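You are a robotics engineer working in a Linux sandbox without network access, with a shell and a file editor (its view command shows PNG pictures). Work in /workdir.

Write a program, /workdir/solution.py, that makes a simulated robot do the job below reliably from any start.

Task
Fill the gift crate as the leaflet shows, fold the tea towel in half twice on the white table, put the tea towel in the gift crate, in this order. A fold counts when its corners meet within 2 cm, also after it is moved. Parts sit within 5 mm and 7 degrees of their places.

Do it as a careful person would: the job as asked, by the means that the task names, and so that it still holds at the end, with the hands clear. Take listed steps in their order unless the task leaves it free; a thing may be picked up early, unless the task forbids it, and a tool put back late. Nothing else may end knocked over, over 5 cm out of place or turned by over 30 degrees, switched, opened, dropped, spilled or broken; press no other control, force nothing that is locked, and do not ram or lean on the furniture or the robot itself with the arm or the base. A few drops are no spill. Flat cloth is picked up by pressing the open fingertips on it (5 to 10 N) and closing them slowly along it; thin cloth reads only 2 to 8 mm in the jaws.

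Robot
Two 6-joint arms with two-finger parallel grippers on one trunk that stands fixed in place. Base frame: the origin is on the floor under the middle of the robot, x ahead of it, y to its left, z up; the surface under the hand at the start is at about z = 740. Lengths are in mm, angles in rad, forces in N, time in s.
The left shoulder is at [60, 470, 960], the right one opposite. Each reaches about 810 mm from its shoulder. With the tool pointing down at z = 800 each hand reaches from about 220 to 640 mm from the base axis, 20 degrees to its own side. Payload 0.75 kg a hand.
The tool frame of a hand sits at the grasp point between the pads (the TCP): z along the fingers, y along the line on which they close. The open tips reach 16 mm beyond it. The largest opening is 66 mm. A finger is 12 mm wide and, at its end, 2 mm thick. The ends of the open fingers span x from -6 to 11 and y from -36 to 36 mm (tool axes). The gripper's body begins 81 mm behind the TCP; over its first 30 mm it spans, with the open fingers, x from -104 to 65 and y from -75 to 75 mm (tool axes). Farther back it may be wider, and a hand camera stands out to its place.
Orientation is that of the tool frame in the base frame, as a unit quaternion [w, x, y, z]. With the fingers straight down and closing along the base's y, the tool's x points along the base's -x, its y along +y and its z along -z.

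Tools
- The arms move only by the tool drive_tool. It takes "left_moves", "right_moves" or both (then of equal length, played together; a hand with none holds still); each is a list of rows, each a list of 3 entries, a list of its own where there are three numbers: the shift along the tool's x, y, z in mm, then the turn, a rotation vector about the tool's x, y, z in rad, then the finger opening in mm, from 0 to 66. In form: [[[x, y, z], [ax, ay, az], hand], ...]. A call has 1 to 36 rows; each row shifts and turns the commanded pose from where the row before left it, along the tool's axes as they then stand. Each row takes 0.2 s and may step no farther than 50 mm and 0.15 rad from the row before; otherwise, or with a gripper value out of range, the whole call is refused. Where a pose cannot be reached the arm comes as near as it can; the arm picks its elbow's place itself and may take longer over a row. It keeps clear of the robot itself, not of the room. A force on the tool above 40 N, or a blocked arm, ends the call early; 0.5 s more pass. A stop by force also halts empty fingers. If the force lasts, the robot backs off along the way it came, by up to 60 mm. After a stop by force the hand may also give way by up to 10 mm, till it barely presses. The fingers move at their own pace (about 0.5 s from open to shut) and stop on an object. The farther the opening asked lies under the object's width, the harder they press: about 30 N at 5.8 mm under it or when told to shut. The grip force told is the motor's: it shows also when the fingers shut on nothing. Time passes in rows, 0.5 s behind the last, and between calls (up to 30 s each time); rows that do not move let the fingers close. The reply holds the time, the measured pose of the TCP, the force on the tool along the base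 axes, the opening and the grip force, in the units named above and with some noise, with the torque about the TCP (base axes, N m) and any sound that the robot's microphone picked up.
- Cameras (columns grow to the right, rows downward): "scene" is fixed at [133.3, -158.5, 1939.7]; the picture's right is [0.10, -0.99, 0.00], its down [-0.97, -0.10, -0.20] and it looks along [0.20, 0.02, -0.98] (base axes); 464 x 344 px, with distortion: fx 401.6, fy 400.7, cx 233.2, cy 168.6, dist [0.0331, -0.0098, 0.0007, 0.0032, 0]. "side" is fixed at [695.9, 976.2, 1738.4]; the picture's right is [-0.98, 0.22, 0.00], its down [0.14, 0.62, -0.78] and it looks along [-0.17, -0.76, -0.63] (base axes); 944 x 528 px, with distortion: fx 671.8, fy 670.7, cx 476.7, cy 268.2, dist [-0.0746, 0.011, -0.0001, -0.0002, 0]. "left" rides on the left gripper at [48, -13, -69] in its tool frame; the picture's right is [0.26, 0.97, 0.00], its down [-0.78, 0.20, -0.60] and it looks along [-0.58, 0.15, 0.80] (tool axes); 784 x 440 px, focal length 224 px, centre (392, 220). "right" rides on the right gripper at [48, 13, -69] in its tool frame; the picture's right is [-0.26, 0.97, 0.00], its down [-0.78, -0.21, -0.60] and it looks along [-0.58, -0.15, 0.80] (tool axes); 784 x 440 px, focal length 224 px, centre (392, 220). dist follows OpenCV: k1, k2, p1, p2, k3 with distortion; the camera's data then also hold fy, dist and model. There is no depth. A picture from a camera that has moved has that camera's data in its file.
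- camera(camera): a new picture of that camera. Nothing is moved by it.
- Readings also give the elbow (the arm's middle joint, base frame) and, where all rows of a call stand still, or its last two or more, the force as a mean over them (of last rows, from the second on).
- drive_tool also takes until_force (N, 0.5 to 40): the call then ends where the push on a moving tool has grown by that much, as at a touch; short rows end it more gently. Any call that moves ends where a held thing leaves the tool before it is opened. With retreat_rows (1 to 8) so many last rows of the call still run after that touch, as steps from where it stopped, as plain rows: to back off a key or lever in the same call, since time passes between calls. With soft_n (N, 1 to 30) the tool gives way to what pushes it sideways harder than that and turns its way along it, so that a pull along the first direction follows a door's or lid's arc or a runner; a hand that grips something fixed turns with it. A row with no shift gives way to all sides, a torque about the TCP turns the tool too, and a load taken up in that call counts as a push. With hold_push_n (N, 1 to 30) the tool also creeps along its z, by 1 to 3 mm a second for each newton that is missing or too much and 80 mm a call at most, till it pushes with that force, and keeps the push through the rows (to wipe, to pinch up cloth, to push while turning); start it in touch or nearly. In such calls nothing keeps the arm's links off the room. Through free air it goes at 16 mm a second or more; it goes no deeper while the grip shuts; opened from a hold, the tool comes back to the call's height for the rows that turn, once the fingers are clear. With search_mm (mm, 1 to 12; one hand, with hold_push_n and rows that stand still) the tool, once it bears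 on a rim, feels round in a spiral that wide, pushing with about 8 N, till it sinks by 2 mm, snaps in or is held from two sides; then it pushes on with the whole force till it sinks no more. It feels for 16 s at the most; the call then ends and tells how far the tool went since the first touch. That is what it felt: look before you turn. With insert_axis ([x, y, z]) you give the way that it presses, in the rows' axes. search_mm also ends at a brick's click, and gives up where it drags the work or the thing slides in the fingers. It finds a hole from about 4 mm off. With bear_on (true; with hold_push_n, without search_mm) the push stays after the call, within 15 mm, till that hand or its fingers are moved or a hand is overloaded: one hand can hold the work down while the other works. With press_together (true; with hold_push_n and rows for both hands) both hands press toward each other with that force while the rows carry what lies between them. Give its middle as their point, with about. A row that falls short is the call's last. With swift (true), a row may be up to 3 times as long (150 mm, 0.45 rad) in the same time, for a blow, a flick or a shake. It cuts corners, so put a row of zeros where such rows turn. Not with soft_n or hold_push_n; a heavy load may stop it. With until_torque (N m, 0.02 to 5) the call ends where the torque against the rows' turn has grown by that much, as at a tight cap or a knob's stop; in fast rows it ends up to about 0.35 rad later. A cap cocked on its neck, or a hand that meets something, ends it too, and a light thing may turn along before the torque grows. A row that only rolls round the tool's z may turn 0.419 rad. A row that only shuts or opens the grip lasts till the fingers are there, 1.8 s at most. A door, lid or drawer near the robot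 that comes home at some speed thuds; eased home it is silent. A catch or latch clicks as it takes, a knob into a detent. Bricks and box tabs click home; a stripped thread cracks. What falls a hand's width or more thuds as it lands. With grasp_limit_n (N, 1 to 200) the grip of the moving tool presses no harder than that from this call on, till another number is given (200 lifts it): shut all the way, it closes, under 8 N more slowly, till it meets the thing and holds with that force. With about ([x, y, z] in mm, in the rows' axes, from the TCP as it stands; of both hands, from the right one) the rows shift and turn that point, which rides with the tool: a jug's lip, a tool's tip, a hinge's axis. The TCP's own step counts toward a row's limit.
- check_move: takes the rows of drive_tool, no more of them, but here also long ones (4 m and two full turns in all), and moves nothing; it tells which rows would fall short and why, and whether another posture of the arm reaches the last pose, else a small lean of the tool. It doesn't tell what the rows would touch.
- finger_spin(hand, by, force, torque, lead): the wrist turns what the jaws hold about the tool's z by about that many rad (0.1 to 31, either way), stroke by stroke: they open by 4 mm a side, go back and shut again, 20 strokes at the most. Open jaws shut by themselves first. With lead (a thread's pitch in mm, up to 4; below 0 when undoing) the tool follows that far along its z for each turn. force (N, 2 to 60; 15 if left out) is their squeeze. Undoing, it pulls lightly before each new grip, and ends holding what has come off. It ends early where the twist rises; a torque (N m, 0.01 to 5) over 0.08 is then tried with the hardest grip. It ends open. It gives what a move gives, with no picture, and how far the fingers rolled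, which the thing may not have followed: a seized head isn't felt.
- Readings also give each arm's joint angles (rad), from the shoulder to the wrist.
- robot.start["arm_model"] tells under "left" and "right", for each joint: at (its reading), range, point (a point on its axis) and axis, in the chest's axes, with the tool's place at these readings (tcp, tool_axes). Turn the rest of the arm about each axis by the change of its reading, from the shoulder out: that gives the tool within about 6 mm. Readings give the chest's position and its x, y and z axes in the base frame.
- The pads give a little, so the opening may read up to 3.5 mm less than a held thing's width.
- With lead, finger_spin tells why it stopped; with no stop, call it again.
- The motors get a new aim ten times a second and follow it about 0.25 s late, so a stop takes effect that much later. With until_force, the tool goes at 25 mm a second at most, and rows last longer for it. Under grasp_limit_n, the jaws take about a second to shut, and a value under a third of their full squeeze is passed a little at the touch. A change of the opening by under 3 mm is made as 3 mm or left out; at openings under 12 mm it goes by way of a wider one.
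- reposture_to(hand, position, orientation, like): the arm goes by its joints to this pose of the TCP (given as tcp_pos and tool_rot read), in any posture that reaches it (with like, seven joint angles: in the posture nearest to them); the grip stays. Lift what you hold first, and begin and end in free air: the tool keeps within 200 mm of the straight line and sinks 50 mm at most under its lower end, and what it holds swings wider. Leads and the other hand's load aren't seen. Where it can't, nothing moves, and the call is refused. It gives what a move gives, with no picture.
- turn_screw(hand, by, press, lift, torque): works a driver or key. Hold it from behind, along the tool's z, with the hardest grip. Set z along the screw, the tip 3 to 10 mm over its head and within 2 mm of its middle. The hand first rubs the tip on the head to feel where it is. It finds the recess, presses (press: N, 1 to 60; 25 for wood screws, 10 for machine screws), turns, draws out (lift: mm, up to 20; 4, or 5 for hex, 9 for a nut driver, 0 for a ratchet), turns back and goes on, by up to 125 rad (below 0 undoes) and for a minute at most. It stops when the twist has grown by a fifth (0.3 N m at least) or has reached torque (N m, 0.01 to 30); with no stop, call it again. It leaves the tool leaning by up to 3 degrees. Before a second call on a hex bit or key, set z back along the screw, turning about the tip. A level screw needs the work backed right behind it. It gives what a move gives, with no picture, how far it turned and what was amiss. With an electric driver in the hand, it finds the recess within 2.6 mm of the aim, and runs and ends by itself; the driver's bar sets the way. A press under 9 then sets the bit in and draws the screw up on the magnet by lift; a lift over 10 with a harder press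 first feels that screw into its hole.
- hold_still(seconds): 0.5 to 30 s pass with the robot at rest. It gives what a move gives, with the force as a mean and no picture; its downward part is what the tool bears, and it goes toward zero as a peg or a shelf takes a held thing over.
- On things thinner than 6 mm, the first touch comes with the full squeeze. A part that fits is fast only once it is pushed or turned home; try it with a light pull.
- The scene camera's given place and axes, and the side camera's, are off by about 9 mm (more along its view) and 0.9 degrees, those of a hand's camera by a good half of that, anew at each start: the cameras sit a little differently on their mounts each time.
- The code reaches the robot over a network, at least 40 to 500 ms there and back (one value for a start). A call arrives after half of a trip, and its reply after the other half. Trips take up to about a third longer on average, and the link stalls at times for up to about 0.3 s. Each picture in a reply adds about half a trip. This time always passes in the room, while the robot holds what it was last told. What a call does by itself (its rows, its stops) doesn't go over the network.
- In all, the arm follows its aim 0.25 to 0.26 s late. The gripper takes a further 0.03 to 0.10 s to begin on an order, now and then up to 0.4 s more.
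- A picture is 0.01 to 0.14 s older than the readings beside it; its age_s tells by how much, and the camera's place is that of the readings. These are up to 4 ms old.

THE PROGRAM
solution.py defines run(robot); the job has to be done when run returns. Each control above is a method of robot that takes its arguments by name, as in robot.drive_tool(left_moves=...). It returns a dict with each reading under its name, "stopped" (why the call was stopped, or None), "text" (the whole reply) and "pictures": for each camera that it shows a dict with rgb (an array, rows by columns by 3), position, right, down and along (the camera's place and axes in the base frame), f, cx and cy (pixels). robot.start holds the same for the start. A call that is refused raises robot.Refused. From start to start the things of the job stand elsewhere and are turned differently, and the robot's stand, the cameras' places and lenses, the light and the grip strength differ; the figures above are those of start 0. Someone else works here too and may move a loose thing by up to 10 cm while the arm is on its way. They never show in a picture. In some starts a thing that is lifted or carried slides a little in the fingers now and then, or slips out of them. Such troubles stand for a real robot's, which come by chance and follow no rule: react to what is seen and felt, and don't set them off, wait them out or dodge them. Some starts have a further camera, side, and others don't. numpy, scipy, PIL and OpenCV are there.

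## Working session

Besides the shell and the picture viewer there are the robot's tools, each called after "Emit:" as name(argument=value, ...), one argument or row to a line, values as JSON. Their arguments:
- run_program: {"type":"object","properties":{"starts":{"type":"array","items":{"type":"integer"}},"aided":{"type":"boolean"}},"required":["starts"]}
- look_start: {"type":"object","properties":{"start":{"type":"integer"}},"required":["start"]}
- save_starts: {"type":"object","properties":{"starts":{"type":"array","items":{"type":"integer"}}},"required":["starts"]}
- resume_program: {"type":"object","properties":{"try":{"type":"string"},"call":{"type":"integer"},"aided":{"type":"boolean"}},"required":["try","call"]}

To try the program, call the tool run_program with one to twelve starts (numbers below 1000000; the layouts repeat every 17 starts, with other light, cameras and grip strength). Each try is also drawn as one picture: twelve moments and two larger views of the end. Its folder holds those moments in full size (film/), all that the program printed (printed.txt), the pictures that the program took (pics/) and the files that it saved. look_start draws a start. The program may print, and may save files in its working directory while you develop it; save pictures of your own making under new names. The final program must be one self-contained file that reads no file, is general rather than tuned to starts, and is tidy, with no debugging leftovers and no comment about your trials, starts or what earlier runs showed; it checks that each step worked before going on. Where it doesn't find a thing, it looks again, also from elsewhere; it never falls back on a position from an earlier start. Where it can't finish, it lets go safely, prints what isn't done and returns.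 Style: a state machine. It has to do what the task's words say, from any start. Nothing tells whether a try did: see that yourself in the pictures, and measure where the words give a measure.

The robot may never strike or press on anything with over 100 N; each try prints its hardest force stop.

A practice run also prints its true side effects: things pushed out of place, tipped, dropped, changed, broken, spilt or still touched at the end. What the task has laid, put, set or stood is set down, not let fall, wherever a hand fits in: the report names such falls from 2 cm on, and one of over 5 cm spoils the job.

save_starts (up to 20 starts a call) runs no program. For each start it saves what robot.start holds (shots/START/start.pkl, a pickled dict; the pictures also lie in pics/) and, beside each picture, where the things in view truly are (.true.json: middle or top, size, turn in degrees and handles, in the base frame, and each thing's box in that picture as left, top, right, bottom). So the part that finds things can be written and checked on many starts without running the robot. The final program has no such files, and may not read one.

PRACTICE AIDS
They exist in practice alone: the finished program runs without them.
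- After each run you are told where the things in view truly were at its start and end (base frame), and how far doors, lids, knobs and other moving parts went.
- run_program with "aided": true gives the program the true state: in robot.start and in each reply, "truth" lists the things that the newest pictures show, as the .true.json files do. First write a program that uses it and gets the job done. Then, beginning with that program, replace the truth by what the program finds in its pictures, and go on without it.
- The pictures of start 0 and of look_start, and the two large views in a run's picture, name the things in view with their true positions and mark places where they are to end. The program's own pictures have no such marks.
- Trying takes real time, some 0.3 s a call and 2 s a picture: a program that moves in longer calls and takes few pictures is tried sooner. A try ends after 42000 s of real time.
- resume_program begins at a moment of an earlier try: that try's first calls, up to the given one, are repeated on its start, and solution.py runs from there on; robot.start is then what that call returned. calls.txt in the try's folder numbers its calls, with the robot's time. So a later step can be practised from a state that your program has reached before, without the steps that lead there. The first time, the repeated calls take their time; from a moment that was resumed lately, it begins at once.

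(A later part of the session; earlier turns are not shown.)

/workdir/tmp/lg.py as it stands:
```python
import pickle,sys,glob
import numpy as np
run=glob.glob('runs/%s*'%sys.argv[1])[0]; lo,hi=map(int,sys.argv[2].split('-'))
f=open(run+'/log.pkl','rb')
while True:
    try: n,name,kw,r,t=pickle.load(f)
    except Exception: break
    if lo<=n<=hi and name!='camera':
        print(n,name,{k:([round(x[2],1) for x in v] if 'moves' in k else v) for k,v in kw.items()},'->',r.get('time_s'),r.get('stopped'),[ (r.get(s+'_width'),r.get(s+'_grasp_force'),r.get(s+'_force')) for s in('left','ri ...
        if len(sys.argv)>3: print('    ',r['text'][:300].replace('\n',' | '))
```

```bash
cd /workdir; cat src/h_fill.py
```

```text
# --------------------------------------------------------------------------
# Filling the crate. Each step returns the state that follows it.
# --------------------------------------------------------------------------

State = enum.Enum("State", """
    SURVEY NEXT_PART FIND_PART PICK CARRY HAND_OVER SET_ASIDE PLACE CHECK_PART INSPECT_PART RESCUE_PART
    MAKE_ROOM LIFT_TOWEL TAKE_DIAGONAL TAKE_EDGE SPREAD TAKE_END FIRST_FOLD CHECK_FIRST TURN_TOWEL PEEL_CORNERS
    CLAMP_CORNERS SECOND_FOLD SMOOTH_CORNERS CHECK_SECOND TAKE_FOLDED STOW CHECK_STOWED RESCUE_TOWEL DONE""")
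HOPS = [(0, 0), (1, 0), (1, 180), (1, 65), (1, -115), (1, -65), (1, 115), (1.8, 0), (1.8, 180)]  # steps, degrees


class Packer:
    def __init__(self, bench):
        self.bench = bench
        self.left, self.right = bench.arms
        self.part = None

    def survey(self):
        """Find all the things, and calibrate the arms and the scene camera on them."""
        bench = self.bench
        for arm in bench.arms:
            bench.align(arm)
        bench.park()
        above = bench.look()
        finders = {DIVIDER_IN_BLOCK: find_divider, FULL_HOLDER: find_holder}
        finders.update({jar: functools.partial(find_jar, jar) for jar in JARS.values()})
        for model, find in finders.items():
            fit = find(above, *WORK_AREA)
            bench.mark(model, *((above, fit) if fit else bench.search(find)))
        leaflet = find_leaflet(above, *WORK_AREA)
        if leaflet is not None:
            bench.mark(LEAFLET, above, leaflet)
        self.note_places(above)
        bench.locate_crate()
        bench.move(bench.aside(self.right))
        view, fit = bench.acquire(self.left, DIVIDER_IN_BLOCK, find_divider, 300)
        bench.sighted(view, bench.marks[DIVIDER_IN_BLOCK], fit)
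        bench.recognise(view, FULL_HOLDER, 7, 0.03)
        bench.observe(bench.peek(self.left, fit.pose[:3, 3], 260, 0.9, 0.5), DIVIDER_IN_BLOCK)
        for yaw, lean in ((-1.6, 0.3), (-0.9, 0.0)):
            bench.go(self.left, pose((400, 80, 930), downward(yaw, lean)))
            bench.observe(bench.look(self.left), CRATE)
        if leaflet is None:  # the shelf may hide it from above
            with contextlib.suppress(Trouble):
                bench.mark(LEAFLET, *bench.search(find_leaflet))
        self.note_places(above)
        return State.NEXT_PART

    def note_places(self, above):
        bench = self.bench
        above.T = above.placed(bench.scene.error)
        bench.edges = table_edges(above)
        block, holder = bench.marks[DIVIDER_IN_BLOCK].pose, bench.marks[FULL_HOLDER].pose
        bench.fixtures.update({HOLDER: holder, BLOCK: block})
        if LEAFLET in bench.marks:
            bench.fixtures[LEAFLET] = bench.marks[LEAFLET].pose
        for part in bench.parts:
            if part.model is DIVIDER:
                part.pose = block @ IN_BLOCK
            else:
                part.pose = holder @ IN_HOLDER[part.name] if part.name in IN_HOLDER else bench.marks[part.model].pose
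        heap = bench.towel_points(above, cell=7, z=TABLE + 20) - 20 * UP
        bench.heap = [(Solid(np.vstack([heap, (heap + heap.mean(0)) / 2 + 55 * UP])), pose())] if len(heap) else []
        dbg('places', *[err(p, p.pose)[:2] for p in bench.parts], vec(*bench.edges), bench.fixtures.get(LEAFLET, pose())[:2, 3], heap.mean(0))  # DEV

    def find_part(self):
        """Look for a part that is not where it was: in its stand, which may have been moved, or anywhere else."""
        bench, part, tried, found = self.bench, self.part, [], []
        bench.forget(part)
        for view, lead in ((view, lead) for view, area in bench.views(part.last) for lead in self.leads(part, view, *area)):
            if not any(lead.model is other.model and lead.model.alike(lead.pose, other.pose) for other in tried):
                tried.append(lead)
                found.append(self.confirm(part, view, lead))
                if found[-1][0] < 0.42:
                    break
        doubt, fit = cheapest(found)
        if doubt > 0.6:
            raise Trouble("it is nowhere to be seen")
        if fit.model is DIVIDER_IN_BLOCK:
            bench.fixtures[BLOCK] = standing(fit.pose)
            part.pose = bench.fixtures[BLOCK] @ IN_BLOCK
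        elif HOLDER in fit.model.members:
            bench.fixtures[HOLDER] = standing(fit.pose)
            for utensil in bench.parts[bench.parts.index(part):]:
                if utensil is part or utensil.pose is not None and utensil.pose[2, 2] > 0.9:
                    utensil.pose = bench.fixtures[HOLDER] @ IN_HOLDER[utensil.name]
        else:
            part.pose = bench.resting(part.model, fit.pose)
        part.finds.append(part.pose)
        dbg('found', part.name, doubt, err(part, part.pose))  # DEV
        return State.PICK

    def leads(self, part, view, low, high):
        """The fits within reach of what looks like the part in a view: upright, in a stand or not, and lying."""
        bench, jar = self.bench, part.model in JARS.values()
        view = bench.masked(view, models=[LEAFLET, *JARS.values()] + [CRATE] * (not jar))
        if jar:
            finders = [functools.partial(find_jar, part.model)]
        elif part.model is DIVIDER:
            finders = [find_divider, functools.partial(find_divider, model=DIVIDER)]
        else:
            finders = [functools.partial(find_holder, model=FULL_HOLDER if part.model is SPOON else DIPPER_IN_HOLDER)]
        for find in finders + [functools.partial(find_lying, part.model)]:
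            fit = find(view, low, high)
            dbg('  lead', view.arm and view.arm.side, fit.merit, fit.pose[:3, 3].round(), fit.pose[:3, 2]) if fit else 0  # DEV
            if fit is not None and min(norm((fit.pose[:3, 3] - arm.shoulder)[:2]) for arm in bench.arms) < 760:
                yield fit

    def confirm(self, part, view, lead):
        """Follow up a lead with two close looks. Gives the doubt that is left, from 0 to 1, and the fit."""
        bench, model = self.bench, lead.model
        middle = apply(lead.pose, model.middle)
        arm, rise = bench.nearest(middle), (view.eye - middle) / (view.eye - middle)[2]
        bench.move(bench.aside(bench.other(arm)))
        views = [bench.masked(bench.peek(arm, middle, 230, yaw)) for yaw in (-0.5, 0.5)]
        options = []
        for height in (0, 18, 36) if model is part.model else (0,):  # it may lie on something
            fit = Belief(shifted(lead.pose, height * rise), (7, 7, 4), (0.05, 0.05, 0.08), pose(middle + height * rise))
            for close in views + views[:1]:
                fit = model.refit(close, fit, bench.crate)
            T = fit.pose @ (pose() if model is part.model else IN_HOLDER.get(part.name, IN_BLOCK))
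            merits = [part.model.refit(close, Belief(T, 1.5, 0.015), bench.crate).merit for close in views]
            failures = sum(part.model.alike(T, earlier) for earlier in part.finds)
            options.append((1 - np.mean(merits) + 0.08 * failures + height / 400, fit))
            dbg('  confirm', height, vec(*merits), failures, apply(T, part.model.middle), T[:3, 2], err(part, T))  # DEV
        return cheapest(options)

    def get_clear(self, part):
        """Let go of all but a part that is still properly held, and rise."""
        bench = self.bench
        if part.arm is not None and not part.grip.fits(part.arm.width) and 1.2 < part.arm.width < part.grip.width:
            self.put_away(part)
        if part.arm is not None and not part.grip.fits(part.arm.width):
            part.last, part.arm = part.arm.pose @ part.in_hand, None
        elif part.arm is None and (part.packed or part.pose is not None):
            part.last, part.pose = bench.place_of(part) if part.packed else part.pose, None
        part.packed = part.checked = False
        for arm in sorted(bench.arms, key=lambda arm: arm is part.arm):
            if arm is not part.arm:
                bench.squeeze(arm, max(arm.opening, arm.width + 10))
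            if arm.pose[2, 3] < TABLE + 150:
                with contextlib.suppress(Trouble):
                    bench.withdraw(arm, 45 * (UP if arm is part.arm else -arm.goal[:3, 2]))

    def rescue_part(self):
        """After a mishap: see where the crate stands, and go on with the part if it is still held."""
        bench, part = self.bench, self.part
        missed = part.arm is None and part.pose is not None and not part.packed
        self.get_clear(part)
        bench.follow_crate()
        if part.arm is None:
            at_home = norm(gap(part.last, bench.crate @ part.home)[:2]) < 10 and part.last[2, 2] > 0.9
            return State.INSPECT_PART if at_home and not missed else State.FIND_PART
        bench.check_load(part)
        return State.CARRY

    def ways(self, arm, part, T, placing=False):
        return accesses(arm, part, T, self.bench.obstacles(part), self.bench.heap, placing)

    def placings(self, part):
        return self.ways(self.right, part, self.bench.crate @ part.home, True)

    def best_pick(self, part, T, placings):
        """(cost, arm, grip, turned pose) for the best way to get a part from T into the crate without setting it down."""
        direct = cheapest((pick[0] + placing[0], self.right, *pick[1:]) for pick in self.ways(self.right, part, T)
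                          for placing in placings if pick[1] is placing[1])
        if direct[1] is not None or part.model in JARS.values():
            return direct
        cost, pick = handover(part, self.left, self.ways(self.left, part, T), self.right, placings)[:2]
        return direct if pick is None else (cost, self.left, *pick[1:])

    def sight(self, arm, part, belief, models):
        """What is known of the part's pose after a look with the hand's camera, to which some models are fitted in turn."""
        view, fit = self.bench.look(arm, alone=True), belief
        for model in models:
            fit = model.refit(view, fit)
        dbg('  sight', part.name, fit.count, fit.merit, g6(fit.x), 'err', err(part, fit.pose))  # DEV
        if fit.merit < (0.4 if isinstance(belief, Belief) and part.arm is None else 0.2):
            raise Trouble("it is not where it was")
        return fit

    def close_in(self, arm, part, grip, T, shift, turn):
        """Guide the hand onto a part that is expected at T, and shut it. Gives the part's pose in the hand."""
        bench, holder = self.bench, self.bench.fixtures[HOLDER]
        belief, models = Belief(T, shift, turn, pose(apply(T, part.model.middle))), [part.model]
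        if part.name in IN_HOLDER and part.model.alike(T, holder @ IN_HOLDER[part.name]):
            models.insert(0, joined((HOLDER, inv(T) @ holder), (part.model, pose())))  # this shows better how far away it is
        grip.cost += 1  # unless it works, another grip comes first next time
        oblique = side_look(arm, T @ grip.tool, bench.surroundings(arm)) if grip.width < 30 else None
        if oblique is not None:
            bench.go(arm, oblique, OPEN)
            with contextlib.suppress(Trouble):
                belief = self.sight(arm, part, belief, models)
        bench.go(arm, backed(belief.pose @ grip.tool, 65), OPEN)
        belief = self.sight(arm, part, belief, models)
        bench.move(Path(arm).open(grip.wide).line(backed(belief.pose @ grip.tool, 28), 25))
        bench.settle(arm, tries=1)
        T = self.sight(arm, part, belief, models).pose
        bench.move(Path(arm).line(backed(T @ grip.tool, 24)).line(T @ grip.tool, 12))
        if grip.scrapes:
            bench.move(Path(arm).correct(height=False).by(np.clip(gap(arm.goal, arm.pose)[2], -2, 3) * UP + 0.5 * UP))
        else:
            bench.settle(arm, within=2.0, tries=1)
        bench.squeeze(arm, 0)
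        dbg('  closed', arm.width, g6(gap(T @ grip.tool, arm.pose)))  # DEV
        if not grip.fits(arm.width) or arm.width < 0.6 * grip.width:
            raise Trouble("the fingers missed it")
        grip.cost -= 1
        held = inv(arm.pose) @ T
        return shifted(held, -EY * apply(held @ grip.tool, TIP)[1])

    def take(self, part, arm, grip, T):
        bench = self.bench
        dbg('pick', part.name, arm.side, gs(grip))  # DEV
        bench.make_way(bench.other(arm), T, 450)
        part.in_hand = self.close_in(arm, part, grip, T, vec(7, 7, 2), vec(0.015, 0.015, 0.02))
        part.arm, part.grip, part.pose = arm, grip, None
        bench.forget(part)
        bench.move(Path(arm).by(8 * UP).line(reachable(arm, arm.goal, 48 * UP), 14))
        bench.check_load(part)

    def pick(self):
        part = self.part
        choice = self.best_pick(part, part.pose, self.placings(part))
        if choice[1] is None:
            choice = cheapest((cost, arm, grip, T) for arm in self.bench.arms
                              for cost, grip, T in self.ways(arm, part, part.pose))
        if choice[1] is None:
            raise Trouble("no hand can take it")
        self.take(part, *choice[1:])
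        return State.CARRY

    def carry(self):
        """Choose how the part gets from the hand that holds it to its place."""
        part, placings = self.part, self.placings(self.part)
        if part.arm is self.right and any(placing[1] is part.grip for placing in placings):
            return State.PLACE
        if part.arm is self.left and part.model not in JARS.values():
            return State.HAND_OVER
        return State.SET_ASIDE

    def hand_over(self):
        bench, part, giver, taker = self.bench, self.part, self.left, self.right
        plan = handover(part, giver, [(0, part.grip)], taker, self.placings(part))
        if plan[1] is None:
            return State.SET_ASIDE
        _, _, (_, grip, _), T, turn = plan
        dbg('hand over', gs(grip), plan[0], T[:3, 3], heading(T[:3, 0]), heading(turn[:3, 0]))  # DEV
        bench.make_way(taker, T, 250)
        bench.go(giver, T @ inv(part.in_hand))
        bench.check_load(part)
        held = self.close_in(taker, part, grip, giver.pose @ part.in_hand @ turn, 4.0, 0.025)
        bench.squeeze(giver, part.grip.wide)
        part.arm, part.grip, part.in_hand = taker, grip, held
        bench.move(Path(giver).line(backed(giver.goal, 50), 25))
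        return State.PLACE

    def free_places(self, part, wish):
        """Poses in which the held part can be set on the table: standing ones first, and those nearest to a wish."""
        bench = self.bench
        room = bench.free_space(bench.things(part) + bench.heap)
        spots, space = FLOOR[::8, ::8].reshape(-1, 3), room[::8, ::8].ravel()
        cost = np.linalg.norm(spots - wish, axis=1) + 300 * ramp(space, 75, 30) + 1e4 * (space < 26)
        attitudes = [ROUND[:1]] * (part.model in JARS.values()) + [[turn @ part.model.lying for turn in ROUND[::3]]]
        for attitude in attitudes:
            for spot, turn in itertools.product(spots[np.argsort(cost)[:70]], attitude):
                if at_floor(room, spot + apply(turn, part.model.points)).min() > 5:
                    T = access(part.arm, part, pose(spot) @ turn, part.grip, part.grip.wide, bench.obstacles())[1]
< truncated lines 271-289 >
...ip(away[1:], (opening, OPEN)):
            if arm.strain(T) < math.inf:
                path.open(opening).line(T)
        bench.move(path)

    def set_aside(self):
        """Put the part where it can be taken with a better grip, or by the other hand."""
        bench, part, placings = self.bench, self.part, self.placings(self.part)
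        for T in self.free_places(part, vec(420, -20, TABLE)):
            if self.best_pick(part, T, placings)[1] is not None:
                dbg('set aside', T[:3, 3])  # DEV
                self.put_down(part, T)
                return State.PICK
        raise Trouble("there is no room to set it down")

    def put_away(self, part):
        """Set a held part on the nearest free place."""
        for T in itertools.islice(self.free_places(part, at_height(part.arm.pose[:3, 3], TABLE)), 1):
            self.put_down(part, T)

    def watch(self, part):
        """Measure the held part against the crate; a thin one from the side as well, which shows best how it leans."""
        bench = self.bench
        bench.check_load(part, *map(bench.look_at_crate, bench.arms[part.model in JARS.values():]))

    def vantage(self, point, tool, nearest):
        """A pose from which the left hand's camera sees a point under the right hand at `tool`.

        That is best from the hand's side, past all that stands there, and not along a wall of the crate.
        """
        obstacles = self.bench.obstacles() + [(hand(OPEN), shifted(tool, z * UP)) for z in (0, -50)]
        screens = [(solid, inv(T)) for solid, T in self.bench.things() + [(hand(8), shifted(tool, -20 * UP))]]

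        def hidden(spot, eye):
            line = spot + np.arange(10, 220, 6)[:, None] * unit(eye - spot)
            return ramp(min(solid.distance(apply(T, line), 6) for solid, T in screens), 6, 0)

        def cost(T):
            eye = (T @ self.left.seat)[:3, 3]
            sight = at_height(point - eye, 0)
            askew = abs(wrap(heading(sight) - heading(self.bench.crate[:3, 0]), math.pi / 2))
            return (20 * ramp(clearance(hand(OPEN), T, obstacles, 40), 40, 20) + self.left.strain(T) / 2 + norm(sight) / 100
                    + 3 * abs(unit(sight) @ toward(tool_yaw(tool))) + 2.5 * ramp(askew, 0.3, 0.08)
                    + 2 * sum(hidden(point + z * UP, eye) for z in (-5, 20)))
        return min((gaze(self.left, point, distance, yaw, lean) for distance in range(nearest, 470, 40)
                    for yaw in (0, -0.4, 0.4, -0.8, 0.8) for lean in (0.85, 0.6)), key=cost)

    def thread(self, arm, part, T, end):
        """Start the divider into its slots, first at one `end` and then at the other. Tells whether both are in.

        It leans, so that an edge leads, and is swept across each slot as it comes down.
        """
        def held(along, across, depths, roll):
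            span = 2 * DIVIDER.high[0] * end
            R = rot((0, np.subtract(*depths) / span, np.subtract(*across) / span)) @ rot(roll * EX)
            return T @ pose((along * end, np.mean(across), part.entry - np.mean(depths)), R) @ inv(part.in_hand)

        def awkwardness(side):
            tool = held(0, (0, 0), (0, 0), -side * 12 * DEG)
            return arm.strain(tool) + 5 * ramp(clearance(hand(6), tool, [(hand(OPEN), self.left.pose)]), 30, 10)
        side = min((1, -1), key=awkwardness)
        path = Path(arm)
        for rows, along, across, depths, roll in (
                (4, -2.5, (-4.2, -4), (-5, -22), 12), (4, -2.5, (-4.2, -4), (4.5, -16), 12),
                (11, -2.5, (3.8, -4), (10.5, -14), 12), (5, 4, (2, -4.2), (10, -8), 11),
                (5, 4, (2, -4.2), (10, 5), 11), (11, 4, (1, 4.2), (10, 11.5), 11), (4, 1.5, (0, 0), (12, 12), 0)):
            path.line(held(along, side * vec(*across), depths, -side * roll * DEG), rows=rows)
        self.bench.move(path)
        self.bench.move(Path(arm).by(min(gap(arm.pose, arm.goal)[2], 0) * UP, 2))
        self.watch(part)
        off = gap(np.eye(4), inv(T) @ arm.pose @ part.in_hand)
        dbg('  thread', end, g6(off), g6(gap(arm.goal, arm.pose)), arm.force, seat_err(part))  # DEV
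        return abs(off[4]) < 2.3 * DEG and off[2] + DIVIDER.high[0] * abs(off[4]) < part.entry - 4

    def plant(self, arm, part, home):
        """Start a utensil into its socket. Where its foot meets the rim, lift it off, look again and try next to that place."""
        bench = self.bench
        for steps, angle in HOPS[:1] + HOPS:
            hop = 1.7 * steps * toward(tool_yaw(arm.goal) + angle * DEG)
            self.line_up(arm, part, home, (6, 3), hop)
            for depth in (9, 14):  # beside the socket, the wall of a bay lets it sink a little way
                bench.move(Path(arm).line(shifted(self.over_seat(part, home, -depth), hop), 2))
                dbg('  plant', steps, angle, g6(gap(self.over_seat(part, home, 0), arm.pose)), arm.force, seat_err(part))  # DEV
                if gap(self.over_seat(part, home, -depth), arm.pose)[2] > 4.5:
                    break
            else:
                self.watch(part)
                dbg('  foot', gap(bench.crate @ home, arm.pose @ part.in_hand)[:3])  # DEV
                if norm(gap(bench.crate @ home, arm.pose @ part.in_hand)[:2]) < 6.5:
                    return
            bench.move(Path(arm).by((depth + 8) * UP, 5))
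        raise Trouble("it does not go in")

    def sink(self, arm, part, T):
        """Lower the part to T. Where it meets an edge, lift it off and try next to that place."""
        for steps, angle in HOPS:
            seat = shifted(T, 2.7 * steps * toward(tool_yaw(arm.goal) + angle * DEG)) @ inv(part.in_hand)
            height, stalls = gap(seat, arm.pose)[2], 0
            if steps:
                self.bench.move(Path(arm).line(shifted(arm.goal, (arm.pose - arm.goal)[2, 3] * UP + 4 * UP), 4)
                                .line(shifted(seat, (height + 4) * UP), 3))
                self.bench.settle(arm, within=0.8, tries=1)
            while height > 1.0 and stalls < 2:
                press = 5 if height > part.entry - 7 else 14
                path = Path(arm).correct(0 if stalls else 0.8, height=False)
                self.bench.move(path.line(shifted(seat, max(height - press, -2.5) * UP), press / 3))
                before, height = height, gap(seat, arm.pose)[2]
                dbg('  sink', steps, angle, g6(gap(seat, arm.pose)), arm.force)  # DEV
                stalls = stalls + 1 if height > before - 2 else 0
            if height < 8:
                return
        raise Trouble("it does not go in")

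    def centre(self, arm, part, home):
        """Nudge a jar that stands in its bay to the middle of it."""
        bench = self.bench
        for _ in range(2):
            self.watch(part)
            off = at_height(gap(arm.pose @ part.in_hand, bench.crate @ home)[:3], 0)
            dbg('  centre', off, seat_err(part))  # DEV
            if norm(off) < 1.8:
                return
            bench.move(Path(arm).by(5 * UP, 3).by(off, 2).wait(1).by(-5 * UP, 2.5))

    def over_seat(self, part, home, height):
        """The hand's pose when the held part is at some height over the entry to its `home` in the crate."""
        return shifted(self.bench.crate @ home, (part.entry + height) * UP) @ inv(part.in_hand)

    def line_up(self, arm, part, home, heights, aside=0 * UP):
        """Come down over the part's place by some heights, with a look before each."""
        for height in heights:
            self.watch(part)
            self.bench.move(Path(arm).line(shifted(self.over_seat(part, home, height), aside), 10))
            self.bench.settle(arm, within=0.75)

    def slot(self, arm, part, home):
        """Start the divider into its slots, trying with either end first."""
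        for end in (1, -1, -1, 1):
            self.line_up(arm, part, home, (14, 12))
            if self.thread(arm, part, self.bench.crate @ home, end):
                return
            self.bench.withdraw(arm, 32 * UP, 8)
        raise Trouble("one end has missed its slot")

    def place(self):
        bench, part, arm = self.bench, self.part, self.right
        cost, turned = access(arm, part, bench.crate @ part.home, part.grip, part.grip.ajar, bench.obstacles())
        if turned is None:
            return State.SET_ASIDE
        home, part.carried = inv(bench.crate) @ turned, part.in_hand
        dbg('place', part.name, cost)  # DEV
        above = self.over_seat(part, home, 25)
        bench.go(arm, above)
        if part.model in JARS.values():
            self.line_up(arm, part, home, (6, 3))
            self.sink(arm, part, bench.crate @ home)
            self.centre(arm, part, home)
        else:
            bench.go(self.left, self.vantage(turned[:3, 3] + 45 * UP, above, 300 if part.model is DIVIDER else 200), OPEN)
            (self.slot if part.model is DIVIDER else self.plant)(arm, part, home)
            self.sink(arm, part, bench.crate @ home)
        part.packed = True
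        self.let_go(part, bench.crate @ home, part.grip.ajar)
        return State.CHECK_PART

    def sighting(self, part, views):
        """The doubt, from 0 to 1, and the part's pose, as these views show it in its place, or a utensil beside its socket."""
        bench, options = self.bench, []
        home, views = bench.crate @ part.home, [bench.masked(view, part) for view in views]
        for miss in [0 * UP] + [13 * toward(math.pi * (k + 0.5) / 3) for k in range(6)] * (part.name in IN_HOLDER):
            T = home @ pose(miss, rot(np.cross(miss, UP) / 130))
            fit, merits = Belief(T, 2 if miss.any() else (3, 3, 3), part.wobble, T @ pose(part.model.middle)), []
            for view in views:
                fit = part.model.refit(view, fit, bench.crate)
                merits += [fit.merit] * fit.count
                if not miss.any(): dbg('verify', part.name, view.arm.side, fit.count, fit.merit, g6(self.misfit(part, fit.pose)), 'true', seat_err(part))  # DEV
            options.append((1 - sum(merits) / max(len(merits), 22) + 0.09 * miss.any(), fit.pose))
        if len(options) > 1: dbg('  beside', vec(*[o[0] for o in options]))  # DEV
        return cheapest(options)

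    def misfit(self, part, T):
        """How the part's middle at T is shifted and turned from its place."""
        middle = pose(part.model.middle)
        return gap(np.eye(4), inv(self.bench.crate @ part.home @ middle) @ T @ middle)

    def seated(self, part, T):
        off = self.misfit(part, T)
        slack = min(3.8 + 0.6 * part.retries, 5) if part.model in JARS.values() else 6
        return norm(off[:2]) < slack and abs(off[2]) < 5 and norm(off[3:5]) < 6 * DEG

    def check_part(self):
        """See from where the hands are whether the part sits in its place."""
        bench, part = self.bench, self.part
        jar = part.model in JARS.values()
        views = [bench.look_at_crate(arm) for arm in bench.arms[jar:]]
        if not jar:
            bench.move(bench.aside(self.left))
        doubt, T = self.sighting(part, views)
        part.checked = doubt < 0.4 and self.seated(part, T)
        return State.NEXT_PART

    def inspect_part(self):
        """Look at a packed part from above. Unless it sits in its place, it is taken up again."""
        bench, part, arm, views, sightings = self.bench, self.part, self.right, [], []
        part.packed = True
        bench.make_way(self.left, bench.crate @ part.home, 450)
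        place = (bench.crate @ part.home)[:3, 3]
        if part.model in JARS.values():
            poses = [overhead(arm, place + y * EY, 235) for y in (50, -50, 0)]
        else:
            poses = [gaze(arm, place, 230 + part.model.high[2], yaw, lean) for yaw, lean in ((-0.7, 0.4), (0.7, 0.4), (0, 0.1))]
        for T in poses:
            bench.go(arm, T, OPEN)
            views.append(bench.look_at_crate(arm))
            if len(views) > 1:
                sightings.append(self.sighting(part, views))
                part.checked = sightings[-1][0] < 0.52 and self.seated(part, sightings[-1][1])
                if part.checked:
                    return State.NEXT_PART
        part.last = part.pose = bench.resting(part.model, cheapest(sightings)[1])
        part.packed, part.retries = False, part.retries + 1
        dbg('NOT SEATED')  # DEV
        if part.retries > 3:
            raise Trouble("it does not sit in its place")
        return State.PICK

    def wall_grip(self, way):
        """The best grip on a wall, in the crate's frame, to slide the crate by `way`."""
        bench, arm, options = self.bench, self.right, []
        for turn, yaw, lean in itertools.product(QUARTERS, (90, -90), (0, 15, 30)):
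            point = apply(turn, (Crate.INNER + 4, 0, 30)) + 20 * abs(turn[0, 0]) * EY
            tool = turn @ Grip(apply(inv(turn), point), yaw, lean, 8).tool
            T, lead = bench.crate @ tool, (bench.crate @ turn)[:3, 0] @ unit(way)
            if clearance(hand(26), T, bench.obstacles()) > 3:
                options.append((arm.strain(T) + arm.strain(shifted(T, way)) - 9 * abs(lead) - lead, tool))
        return cheapest(options)[1]

    def can_slide(self, way):
        """Whether the crate, slid by `way`, would keep clear of the towel and of the parts that are not in it yet."""
        bench = self.bench
        loose = [(part.model, part.pose) for part in bench.parts if not part.packed]
        if any(T is None for _, T in loose):
            return False
        room = [clearance(CRATE, shifted(bench.crate, share * way), loose + bench.heap) for share in np.linspace(0, 1, 9)]
        return min(room) > min(room[0] - 3, 15)

    def slide_crate(self, place):
        """Take the crate by a wall and slide it to a place."""
        bench, arm = self.bench, self.right
        for _ in range(4):
            bench.follow_crate()
            way = place - bench.crate[:3, 3]
            dbg('slide', way, heading(bench.crate[:3, 0]) / DEG, LOG.truth.get('gift crate', {}).get('centre'))  # DEV
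            if norm(way) < 18:
                return
            tool = self.wall_grip(way)
            if tool is None:
                break
            bench.go(arm, backed(bench.crate @ tool, 70), OPEN)
            bench.look_at_crate(arm)
            bench.move(Path(arm).open(30).line(backed(bench.crate @ tool, 28), 25))
            bench.settle(arm, tries=1)
            bench.move(Path(arm).line(bench.crate @ tool, 12).open(0).wait(1))
            held = arm.pose
            bench.jostle()
            try:
                if 3 < arm.width < 12:
                    bench.move(Path(arm).by(way + 4 * unit(way) + 2 * UP, 2).by(-2 * UP, 2))  # slowly, or the jars wander
            finally:
                bench.marks[CRATE] = bench.survey.landmark(shifted(bench.crate, gap(held, arm.pose)[:3]))
                bench.move(Path(arm).open(30).wait(1).by(50 * UP, 15))
        raise Trouble("the crate does not slide")
```

```bash
cd /workdir; grep -v STOP runs/065_start435/dbg.txt | sed -n 150,420p | grep -E 'TROUBLE|==|pick|found|sight|GIVE' | cut -c1-170 | head -120; python tmp/lg.py 065_start435 109-113 | cut -c1-300 | head -40
```

```text
[160 176s] == PICK
[160 176s] pick red jar right [ 4. -0. 46.]/45/w44
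[162 180s]   sight red jar 40 0.28 [-4.8  3.1 -2.9 -0.  -0.   0.3] err [-4.8 -1.1 -3.1 -0.  90.  90. ]
[162 180s] TROUBLE PICK it is not where it was [('pick', 1837), ('take', 1823), ('close_in', 1802)]
[165 180s] == RESCUE_PART
[170 185s] == FIND_PART
[224 245s] found red jar 0.49 [ 0.4 -4.1 -0.2 -0.  90.  90. ]
[224 245s] == PICK
[224 245s] pick red jar right [ 5. -0. 47.]/55/w44
[226 248s]   sight red jar 42 0.33 [-4.2  2.5 -3.3  0.1  0.2  1.1] err [-3.7 -1.6 -3.5 -0.  90.2 90. ]
[226 248s] TROUBLE PICK it is not where it was [('pick', 1837), ('take', 1823), ('close_in', 1802)]
[229 248s] == RESCUE_PART
[234 254s] == FIND_PART
[293 324s] found red jar 0.57 [ 0.2 -4.5 -0.2 -0.  90.  90. ]
[293 324s] == PICK
[293 324s] pick red jar right [ 5. -0. 39.]/55/w44
[295 327s]   sight red jar 52 0.38 [-3.4  2.8 -3.1 -0.1 -0.   0.7] err [-3.2 -1.7 -3.3 -0.  89.9 90. ]
[295 327s] TROUBLE PICK it is not where it was [('pick', 1837), ('take', 1823), ('close_in', 1802)]
[298 327s] == RESCUE_PART
[303 333s] == FIND_PART
[357 394s] TROUBLE FIND_PART it is nowhere to be seen [('find_part', 1685)]
[360 394s] == RESCUE_PART
[364 398s] == FIND_PART
[418 459s] TROUBLE FIND_PART it is nowhere to be seen [('find_part', 1685)]
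[421 459s] == RESCUE_PART
[425 463s] == FIND_PART
[484 532s] TROUBLE FIND_PART it is nowhere to be seen [('find_part', 1685)]
[487 532s] == RESCUE_PART
[491 536s] == FIND_PART
[545 596s] TROUBLE FIND_PART it is nowhere to be seen [('find_part', 1685)]
[548 596s] GIVE UP in step FIND_PART it is nowhere to be seen
[548 596s] == NEXT_PART
[548 596s] == PICK
[548 596s] pick purple jar right [ 3. -0. 37.]/35/w44
[550 601s]   sight purple jar 36 0.91 [-0.2 -0.1 -0.4  0.1  1.1  0. ] err [-1.  -4.7  0.1  0.   1.1  0. ]
[553 603s]   sight purple jar 38 0.86 [-0.9  0.2  0.4  0.1  0.6  0.1] err [-1.8 -4.5  0.5  0.   1.7  0. ]
[557 607s] == CARRY
[557 607s] == PLACE
[576 628s] == CHECK_PART
[577 628s] == NEXT_PART
[577 628s] == INSPECT_PART
[581 632s] == NEXT_PART
[581 632s] == PICK
[581 632s] pick yellow jar right [ 3. -0. 37.]/25/w44
[583 634s]   sight yellow jar 36 0.85 [-1.   1.2 -0.4  0.1  1.   0.1] err [-1.8 -4.4  0.1 -0.   1.   0. ]
[586 636s]   sight yellow jar 38 0.83 [-0.4 -0.2  0.1 -0.   0.8 -0. ] err [-2.2 -4.6  0.2 -0.   1.8  0. ]
[591 641s] == CARRY
[591 641s] == PLACE
[608 661s] == CHECK_PART
[609 661s] == NEXT_PART
[609 661s] == INSPECT_PART
[613 665s] == NEXT_PART
[613 665s] == PICK
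[613 665s] pick green jar right [ 3. -0. 45.]/25/w44
[615 668s]   sight green jar 36 0.94 [ 0.7 -0.8 -0.3 -0.4  0.5  0. ] err [-0.3 -3.9  0.2 -0.   0.6  0. ]
[618 670s]   sight green jar 38 0.91 [-0.5 -0.6  0.5 -0.3  0.5  0.1] err [-0.8 -4.4  0.7 -0.   1.2  0. ]
[622 674s] == CARRY
[622 674s] == PLACE
109 drive_tool {'right_moves': [0.0, 0.0, 0.0, 0.0]} -> 129.3 None [(65.8, 0.0, [2.0, 1.5, -1.8]), (43.7, 32.7, [-0.9, -0.3, -4.6])]
111 drive_tool {'right_moves': [0.0, 0.0, 0.0, 0.0, 0.0, 0.0, 0.0, 0.0, 0.0, 0.0, 0.0, 0.0, 0.0, 0.0], 'swift': True} -> 133.2 stopped in row 10 (right hand): the held thing left the tool; the commanded pose is now the measured one [(65.8, 0.0, [1.3, 1.5, 0.4]), (0.0, 26.4, [-1.5, -0.4, -0.2])]
```

```bash
cd /workdir; cat src/j_job.py; cat src/g_bench.py
```

```text
# --------------------------------------------------------------------------
# The state machine
# --------------------------------------------------------------------------

class Job:
    def __init__(self, robot):
        self.bench = Bench(robot)
        self.packer, self.folder = Packer(self.bench), Folder(self.bench)
        self.state = State.SURVEY
        self.mishaps = collections.Counter()
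        self.failures = (Trouble, robot.Refused, ValueError, IndexError)  # the last two where a picture shows too little

    def steps(self):
        """For each state, its step and the state that follows a mishap in it."""
        packer, folder = self.packer, self.folder
        return {
            State.SURVEY: (packer.survey, State.SURVEY),
            State.NEXT_PART: (self.next_part, State.RESCUE_PART),
            State.FIND_PART: (packer.find_part, State.RESCUE_PART),
            State.PICK: (packer.pick, State.RESCUE_PART),
            State.CARRY: (packer.carry, State.RESCUE_PART),
            State.HAND_OVER: (packer.hand_over, State.RESCUE_PART),
            State.SET_ASIDE: (packer.set_aside, State.RESCUE_PART),
            State.PLACE: (packer.place, State.RESCUE_PART),
            State.CHECK_PART: (packer.check_part, State.RESCUE_PART),
            State.INSPECT_PART: (packer.inspect_part, State.RESCUE_PART),
            State.RESCUE_PART: (packer.rescue_part, State.RESCUE_PART),
            State.MAKE_ROOM: (self.make_room, State.MAKE_ROOM),
            State.LIFT_TOWEL: (folder.lift_towel, State.RESCUE_TOWEL),
            State.TAKE_DIAGONAL: (folder.take_diagonal, State.RESCUE_TOWEL),
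            State.TAKE_EDGE: (folder.take_edge, State.RESCUE_TOWEL),
            State.SPREAD: (folder.spread, State.RESCUE_TOWEL),
            State.TAKE_END: (folder.take_end, State.RESCUE_TOWEL),
            State.FIRST_FOLD: (folder.first_fold, State.RESCUE_TOWEL),
            State.CHECK_FIRST: (folder.check_first, State.RESCUE_TOWEL),
            State.TURN_TOWEL: (folder.turn_towel, State.RESCUE_TOWEL),
            State.PEEL_CORNERS: (folder.peel_corners, State.RESCUE_TOWEL),
            State.CLAMP_CORNERS: (folder.clamp_corners, State.RESCUE_TOWEL),
            State.SECOND_FOLD: (folder.second_fold, State.RESCUE_TOWEL),
            State.SMOOTH_CORNERS: (folder.smooth_corners, State.RESCUE_TOWEL),
            State.CHECK_SECOND: (folder.check_second, State.RESCUE_TOWEL),
            State.TAKE_FOLDED: (folder.take_folded, State.RESCUE_TOWEL),
            State.STOW: (folder.stow, State.RESCUE_TOWEL),
            State.CHECK_STOWED: (folder.check_stowed, State.RESCUE_TOWEL),
            State.RESCUE_TOWEL: (folder.rescue_towel, State.RESCUE_TOWEL),
        }

    def next_part(self):
        """Go on with the first part that has not been seen in its place, and after the last one with the towel."""
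        bench = self.bench
        part = self.packer.part = next((part for part in bench.parts if not part.checked), None)
        if part is None and self.folder.stowed:
            bench.park()
            dbg('END', [seat_err(p) for p in self.bench.parts], stack())  # DEV
            return State.DONE
        if part is None:
            return State.MAKE_ROOM
        if part.packed:
            return State.INSPECT_PART
        shift = self.folder.choose_site()
        if shift and part.model is not DIVIDER and not self.folder.stowed and self.packer.can_slide(-shift * EY):
            return State.MAKE_ROOM  # the emptier it is, the less can wander in it
        return State.FIND_PART if part.pose is None else State.PICK

    def make_room(self):
        """Slide the crate aside if the towel needs its place."""
        bench = self.bench
        bench.follow_crate()
        shift = self.folder.choose_site()
        if shift:
            self.packer.slide_crate(bench.crate[:3, 3] - shift * EY)
        return State.LIFT_TOWEL if all(part.checked for part in bench.parts) else State.NEXT_PART

    def give_up(self, reason):
        """Set down what the hands hold, and tell what is left to do."""
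        bench = self.bench
        remedies = [functools.partial(self.packer.put_away, part) for part in bench.parts if part.arm is not None]
        for remedy in remedies + [self.folder.rescue_towel] * bool(self.folder.yaws) + [bench.park]:
            with contextlib.suppress(*self.failures):
                remedy()
        undone = [f"the {part.name} is not in its place" for part in bench.parts if not part.packed]
        undone += ["the towel is not folded and in the crate"] * (not self.folder.stowed)
        print(f"Stopped, because {reason}. Not done: {'; '.join(undone) or 'the last check'}.")

    def run(self):
        while self.state is not State.DONE:
            step, fallback = self.steps()[self.state]
            checkpoint(self)  # DEV
            try:
                self.state = step()
            except self.failures as trouble:
                troubled(self, trouble, fallback)  # DEV
                self.mishaps[fallback, self.packer.part] += 1
                if self.mishaps[fallback, self.packer.part] > (9 if self.packer.part else 14):
                    self.give_up(f"in step {self.state.name} {trouble}")
                    return
                self.state = fallback
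        print("The crate is filled, and the folded towel lies in it.")
        if self.folder.uneven:
            print("Not done: the towel's corners were not seen to meet.")


def run(robot):
    Job(robot).run()


# --------------------------------------------------------------------------
# The bench: what stands where, and moving and looking among it
# --------------------------------------------------------------------------

WORK_AREA, CELL = ((190, -680), (810, 520)), 3.0
FLOOR = floor_plan(*WORK_AREA, CELL, TABLE)


def near(T, reach):
    return T[:2, 3] - reach, T[:2, 3] + reach


def at_floor(grid, points):
    """The values under points of a grid that is laid out like FLOOR."""
    return sample(grid, (np.asarray(points) - FLOOR[0, 0])[:, 1::-1] / CELL)


def standing(T, z=TABLE):
    return level(at_height(T[:3, 3], z), heading(T[:3, 0]))


def table_edges(view):
    """Where the white table ends toward the robot, and on the left."""
    light = np.nan_to_num(view.read(view.shades.min(-1), FLOOR), nan=-3)
    x, y = FLOOR[:, 0, 0], FLOOR[0, :, 1]
    along_x = np.percentile(light[:, abs(y) < 330], 70, axis=1)
    along_y = np.percentile(light[abs(x - 460) < 150], 70, axis=0)
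    rise, fall = (ndimage.gaussian_filter1d(np.exp(profile), 2, order=1) for profile in (along_x, along_y))
    return x[(rise * (x < 340)).argmax()], y[(fall * (y > 250)).argmin()]


class Bench(Rig):
    def __init__(self, robot):
        super().__init__(robot)
        self.parts = leaflet_parts()
        self.marks = {}  # model: landmark, for the things that stand still
        self.fixtures = {}  # model: pose, for the holder, the leaflet and the block
        self.heap = []  # the room that the crumpled towel takes up, as an obstacle
        self.edges = None  # the table's near x and its left y

    @property
    def crate(self):
        return self.marks[CRATE].pose

    def other(self, arm):
        return self.left if arm is self.right else self.right

    def nearest(self, point):
        return self.left if point[1] > 0 else self.right

    def resting(self, model, T):
        """The pose near T in which a thing stands or lies on the table or the crate's floor; T if it leans on something."""
        middle = model.middle
        ground = TABLE + Crate.FLOOR * (abs(apply(inv(self.crate) @ T, middle)[:2]).max() < Crate.INNER)
        flat = level(at_height(apply(T, middle), ground), heading(T[:3, 2]) + math.pi / 2) @ model.lying
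        for still in (standing(T, ground), flat):
            if still[:3, 2] @ T[:3, 2] > 0.98 and norm(apply(still, middle) - apply(T, middle)) < 7:
                return still
        return T

    def forget(self, part):
        """The part, with its stand, no longer serves as a landmark."""
        self.marks = {model: mark for model, mark in self.marks.items() if part.model not in model.members}

    def jostle(self):
        """All that stands loose in the crate has to be checked again."""
        for part in self.parts:
            part.checked &= part.model is DIVIDER

    def load(self, arm):
        return next((part for part in self.parts if part.arm is arm), None)

    def things(self, without=None):
        """The rigid things on the table, each with its pose."""
        found = list(self.fixtures.items())
        parts = [part for part in self.parts if part is not without]
        found += [(part.model, part.pose) for part in parts if part.pose is not None and not part.packed]
        if CRATE in self.marks:
            found += [(CRATE, self.crate)] + [(part.model, self.crate @ part.home) for part in parts if part.packed]
        return found

    def obstacles(self, without=None):
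        return [(ROOM, pose(-5 * UP))] + self.things(without)

    def surroundings(self, arm):
        """All that an arm has to pass: the obstacles, the towel, and the other arm with its load."""
        other = self.other(arm)
        found, load = self.obstacles() + [(hand(round(other.width)), other.pose)], self.load(other)
        found += [(Solid(other.parts()[-2]), pose())] + self.heap
        return found + ([] if load is None else [(load.model, other.pose @ load.in_hand)])

    def free_space(self, things):
        """For each point of FLOOR, how far it is from these things and from the table's edges."""
        free = ((FLOOR[..., 0] > self.edges[0]) & (FLOOR[..., 1] < self.edges[1])).astype(np.uint8)
        for solid, T in things:
            cells = (apply(T, solid.points) - FLOOR[0, 0])[:, 1::-1] / CELL
            cv2.fillConvexPoly(free, cv2.convexHull(cells.round().astype(np.int32)), 0)
        return ndimage.distance_transform_edt(free) * CELL

    def way(self, arm, T, opening=None):
        return route(arm, T, arm.opening if opening is None else opening, self.load(arm), self.surroundings(arm))

    def go(self, arm, T, opening=None):
        self.move(self.way(arm, T, opening))

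    def aside(self, arm):
        """The way to a place where the arm covers nothing; with a load it stays over the table."""
        place = (280, 690 * arm.outward, 990) if self.load(arm) is None else (360, 435 * arm.outward - 135, 920)
        return self.way(arm, pose(place, downward(0.3 * arm.outward)))

    def park(self):
        self.move(*map(self.aside, self.arms))

    def make_way(self, arm, T, reach):
        if norm(arm.pose[:3, 3] - T[:3, 3]) < reach:
            self.move(self.aside(arm))

    def squeeze(self, arm, opening):
        self.move(Path(arm).open(opening).wait(1))

    def withdraw(self, arm, d, step=12.0):
        """Go straight by d, as far as that is in reach."""
        self.move(Path(arm).line(reachable(arm, arm.goal, d), step))

    def peek(self, arm, point, distance, yaw=0.0, lean=0.25):
        self.go(arm, gaze(arm, point, distance, yaw, lean), OPEN)
        return self.look(arm)

    def mark(self, model, view, fit):
        self.marks[model] = self.survey.landmark(fit.pose)
        self.sighted(view, self.marks[model], fit)

    def recognise(self, view, model, shift=4.0, turn=0.015):
        """Look for a standing thing where it was, and learn from it. Tells whether it shows there."""
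        pivot = None if view.arm is None else pose(view.arm.pose[:3, 3])
        fit = model.fit(view, self.marks[model].pose, shift, turn, pivot)
        seen = fit.merit > 0.5 and fit.used.mean() > (0.15 if model is CRATE else 0.5)
        dbg('  rec', view.arm and view.arm.side, model.colour, len(model.parts), fit.count, fit.merit, g6(fit.x)) if fit.count else 0  # DEV
        if seen:
            self.sighted(view, self.marks[model], fit)
        return seen

    def observe(self, view, first=None):
        """Learn from all the standing things in a view, beginning with one that may be far off."""
        if view.arm is not None and view.arm.width > 50:
            self.seat_camera(view)
        if first is None or self.recognise(view, first, 7.0, 0.035):
            for model in [model for model in self.marks if model is not first]:
                self.recognise(view, model)

    def views(self, last=None):
        """Views to look for a thing in, each with its area: where it was last, then from above, then from all around."""
        if last is not None:
            yield self.peek(self.nearest(last[:3, 3]), at_height(last[:3, 3], TABLE), 330), near(last, 150)
        self.park()
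        yield self.look(), WORK_AREA
        spots = [vec(x, y, TABLE) for x in (620, 380) for y in (330, 110, -110, -330, -550)]
        for spot in spots if last is None else sorted(spots, key=lambda spot: norm(spot - last[:3, 3])):
            seeker = self.nearest(spot)
            self.move(self.aside(self.other(seeker)))
            yield self.peek(seeker, spot, 380), near(pose(spot), 230)

    def search(self, find):
        """The first view that shows a thing, and the fit in it."""
        for view, area in self.views():
            fit = find(view, *area)
            dbg('  search', view.arm and view.arm.side, fit and fit.merit, fit and fit.pose[:3, 3])  # DEV
            if fit is not None:
                return view, fit
        raise Trouble("it is nowhere to be seen")

    def acquire(self, arm, model, find, distance):
        """First sight of a landmark by a hand whose camera may still be off by some degrees."""
        place = self.marks[model].pose
        for yaw, lean in ((0, 0.1), (0.5, 0.3), (-0.5, 0.3)):
            view = self.peek(arm, place[:3, 3], distance, yaw, lean)
            rough = find(view, *near(place, 90))
            guesses = [place]
            if rough is not None:
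                turn = wrap(heading(rough.pose[:3, 0]) - heading(place[:3, 0]), math.pi / 2)
                guesses.append(level(rough.pose[:3, 3], heading(place[:3, 0]) + turn))
            fit = max((model.fit(view, guess, shift, 0.05, pose(pivot[:3, 3])) for guess in guesses
                       for shift, pivot in ((18, arm.pose), (10, guess))), key=lambda fit: fit.merit)
            dbg('  acquire', arm.side, rough and rough.merit, fit.count, fit.merit, g6(fit.x))  # DEV
            if fit.merit > 0.45 and fit.used.mean() > 0.4:
                return view, fit
        raise Trouble("the hand's camera does not show it")

    def locate_crate(self):
        """Find the crate and which way it faces, and calibrate the right arm on it."""
        def weigh(view, fit):
            pivot = None if view.arm is None else pose(view.arm.pose[:3, 3])
            first = fit.pose @ QUARTERS[-round(heading((inv(mark.first) @ fit.pose)[:3, 0]) / (math.pi / 2))]
            fits = [CRATE.fit(view, first @ turn, 2, 0.008, pivot) for turn in QUARTERS]
            best = max(fits, key=lambda fit: fit.merit)
            dbg('  crate', fit.count, [round(f.merit, 2) for f in fits], g6(fit.x))  # DEV
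            if best.merit > 0.5:
                self.sighted(view, mark, best)
            merits[:] += [fit.merit for fit in fits]
            mark.turn = QUARTERS[merits.argmax()]
        self.marks.pop(CRATE, None)
        view, fit = self.search(find_crate)
        mark, merits = self.survey.landmark(fit.pose), np.zeros(4)
        self.marks[CRATE] = mark
        weigh(view, fit)
        weigh(*self.acquire(self.right, CRATE, find_crate, 330))
        for distance, yaw, lean in ((280, 0.7, 0.5), (250, 1.6, 0.1), (250, -0.6, -0.1), (220, -1.5, 0.5)):
            view = self.peek(self.right, self.crate[:3, 3], distance, yaw, lean)
            self.seat_camera(view)
            weigh(view, CRATE.fit(view, self.crate, 7, 0.035, pose(self.right.pose[:3, 3])))

    def follow_crate(self):
        """See from above whether the crate has been moved."""
        self.park()
        view, before = self.masked(self.look()), self.crate
        fit = find_crate(view, *near(before, 130))
        if fit is not None:
            turned = min((fit.pose @ turn for turn in QUARTERS), key=lambda T: norm(gap(before, T)[3:]))
            dbg('  follow', g6(gap(before, turned)))  # DEV
            if norm(gap(before, turned) * (1, 1, 0, 0, 0, 150)) > 8:
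                self.mark(CRATE, view, CRATE.fit(view, standing(turned), (4, 4, 1), 0.012))

    def place_of(self, part):
        return self.crate @ part.home if part.packed else part.arm.pose @ part.in_hand

    def masked(self, view, without=None, models=()):
        """The view with the things of some models hidden, and the packed or held parts but one, unless behind a utensil."""
        def distance(part):
            return norm((self.place_of(part)[:3, 3] - view.eye)[:2])
        view, depth = copy.copy(view), distance(without) + 5 if without and without.name in IN_HOLDER else math.inf
        placed = [apply(T, piece) for model, T in self.things() if model in models for piece in model.parts]
        for part in self.parts:
            if part is not without and (part.packed or part.arm is not None) and distance(part) < depth:
                placed += [apply(self.place_of(part), piece) for piece in part.model.parts]
        view.hidden = view.hidden | view.cover(placed, 1 if models else 3)
        return view

    def towel_pixels(self, view):
        """The largest patches of red checks in a view, as a mask."""
        jars = view.cover([apply(T, model.points) for model, T in self.things() if model in JARS.values()], 3)
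        red = (view.shades @ vec(1, -1.8, 0.8) > 0.11) & (view.shades[..., 0] > -1.9) & (view.hidden | jars == 0)
        labels, count = ndimage.label(red, np.ones((3, 3)))
        sizes = np.r_[0, np.bincount(labels.ravel())[1:]]
        return (ndimage.binary_fill_holes((sizes > max(150, sizes.max() / 6))[labels]) > view.hidden).astype(np.uint8)

    def on_towel(self, view, points):
        return sample(255 * self.towel_pixels(view), view.project(points)) > 127

    def towel_points(self, view, area=WORK_AREA, cell=CELL, z=TABLE + 2):
        """The points of a level grid that the towel covers."""
        plan = floor_plan(*area, cell, z)
        return plan[self.on_towel(view, plan)]

    def look_at_crate(self, arm):
        """A view of the crate, in which it lies exactly where it is thought to stand. Follows it if it has slid."""
        view = self.look(arm)
        bare = self.masked(view)
        fit = CRATE.fit(bare, self.crate, (4, 4, 2), 0.012, pose(arm.pose[:3, 3]))
        dbg('  crate', arm.side, fit.count, fit.merit, g6(fit.x))  # DEV
        if fit.count >= 15 and fit.score > 0.38:
            if arm is self.right and (norm(fit.x[:2]) > 2.5 or abs(fit.x[5]) > 0.012):
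                self.mark(CRATE, bare, fit)
            else:
                self.sighted(bare, self.marks[CRATE], fit)
            view.T = bare.T if arm is self.right else self.crate @ inv(fit.pose) @ bare.T
        elif fit.count >= 15 and arm is self.right:
            raise Trouble("the crate is not where it was")
        return view

    def check_load(self, part, *views):
        """Make sure that the hand still holds the part, and measure how: in free air, or in some views of the crate."""
        arm, grip, options = part.arm, part.grip.tool @ PADS, []
        if not part.grip.fits(arm.width):
            raise Trouble("it is not in the fingers")
        masked = [self.masked(view, part) for view in views or [self.look(arm)]]
        for held, trust in [(part.in_hand, 0)] + [(part.carried, 0.04)] * bool(views):
            slip = gap(PADS, held @ grip) * (1, 0, 1, 0, 1, 0)  # it can move only in the plane of the pads
            belief = Belief(arm.pose @ nudged(PADS, slip) @ inv(grip), (2.5, 0.6, 2.5), (0.015, 0.05, 0.015), arm.pose @ PADS)
            merits = []
            for view in masked + masked[:-1]:
                fit = part.model.refit(view, belief, self.crate if views else None)
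                dbg('  load', view.arm.side, part.name, arm.width, fit.count, fit.merit, g6(fit.x), 'err', err(part, fit.pose), rel_err(self, part, fit.pose))  # DEV
                merits.append(fit.merit)
                if fit.merit > 0.35 + 0.35 * ramp(norm(fit.x[3:]), 0.06, 0.14):
                    belief = fit
            options.append((1 - np.mean(merits[-2:]) - trust, belief.pose))
        part.in_hand = inv(arm.pose) @ cheapest(options)[1]
```

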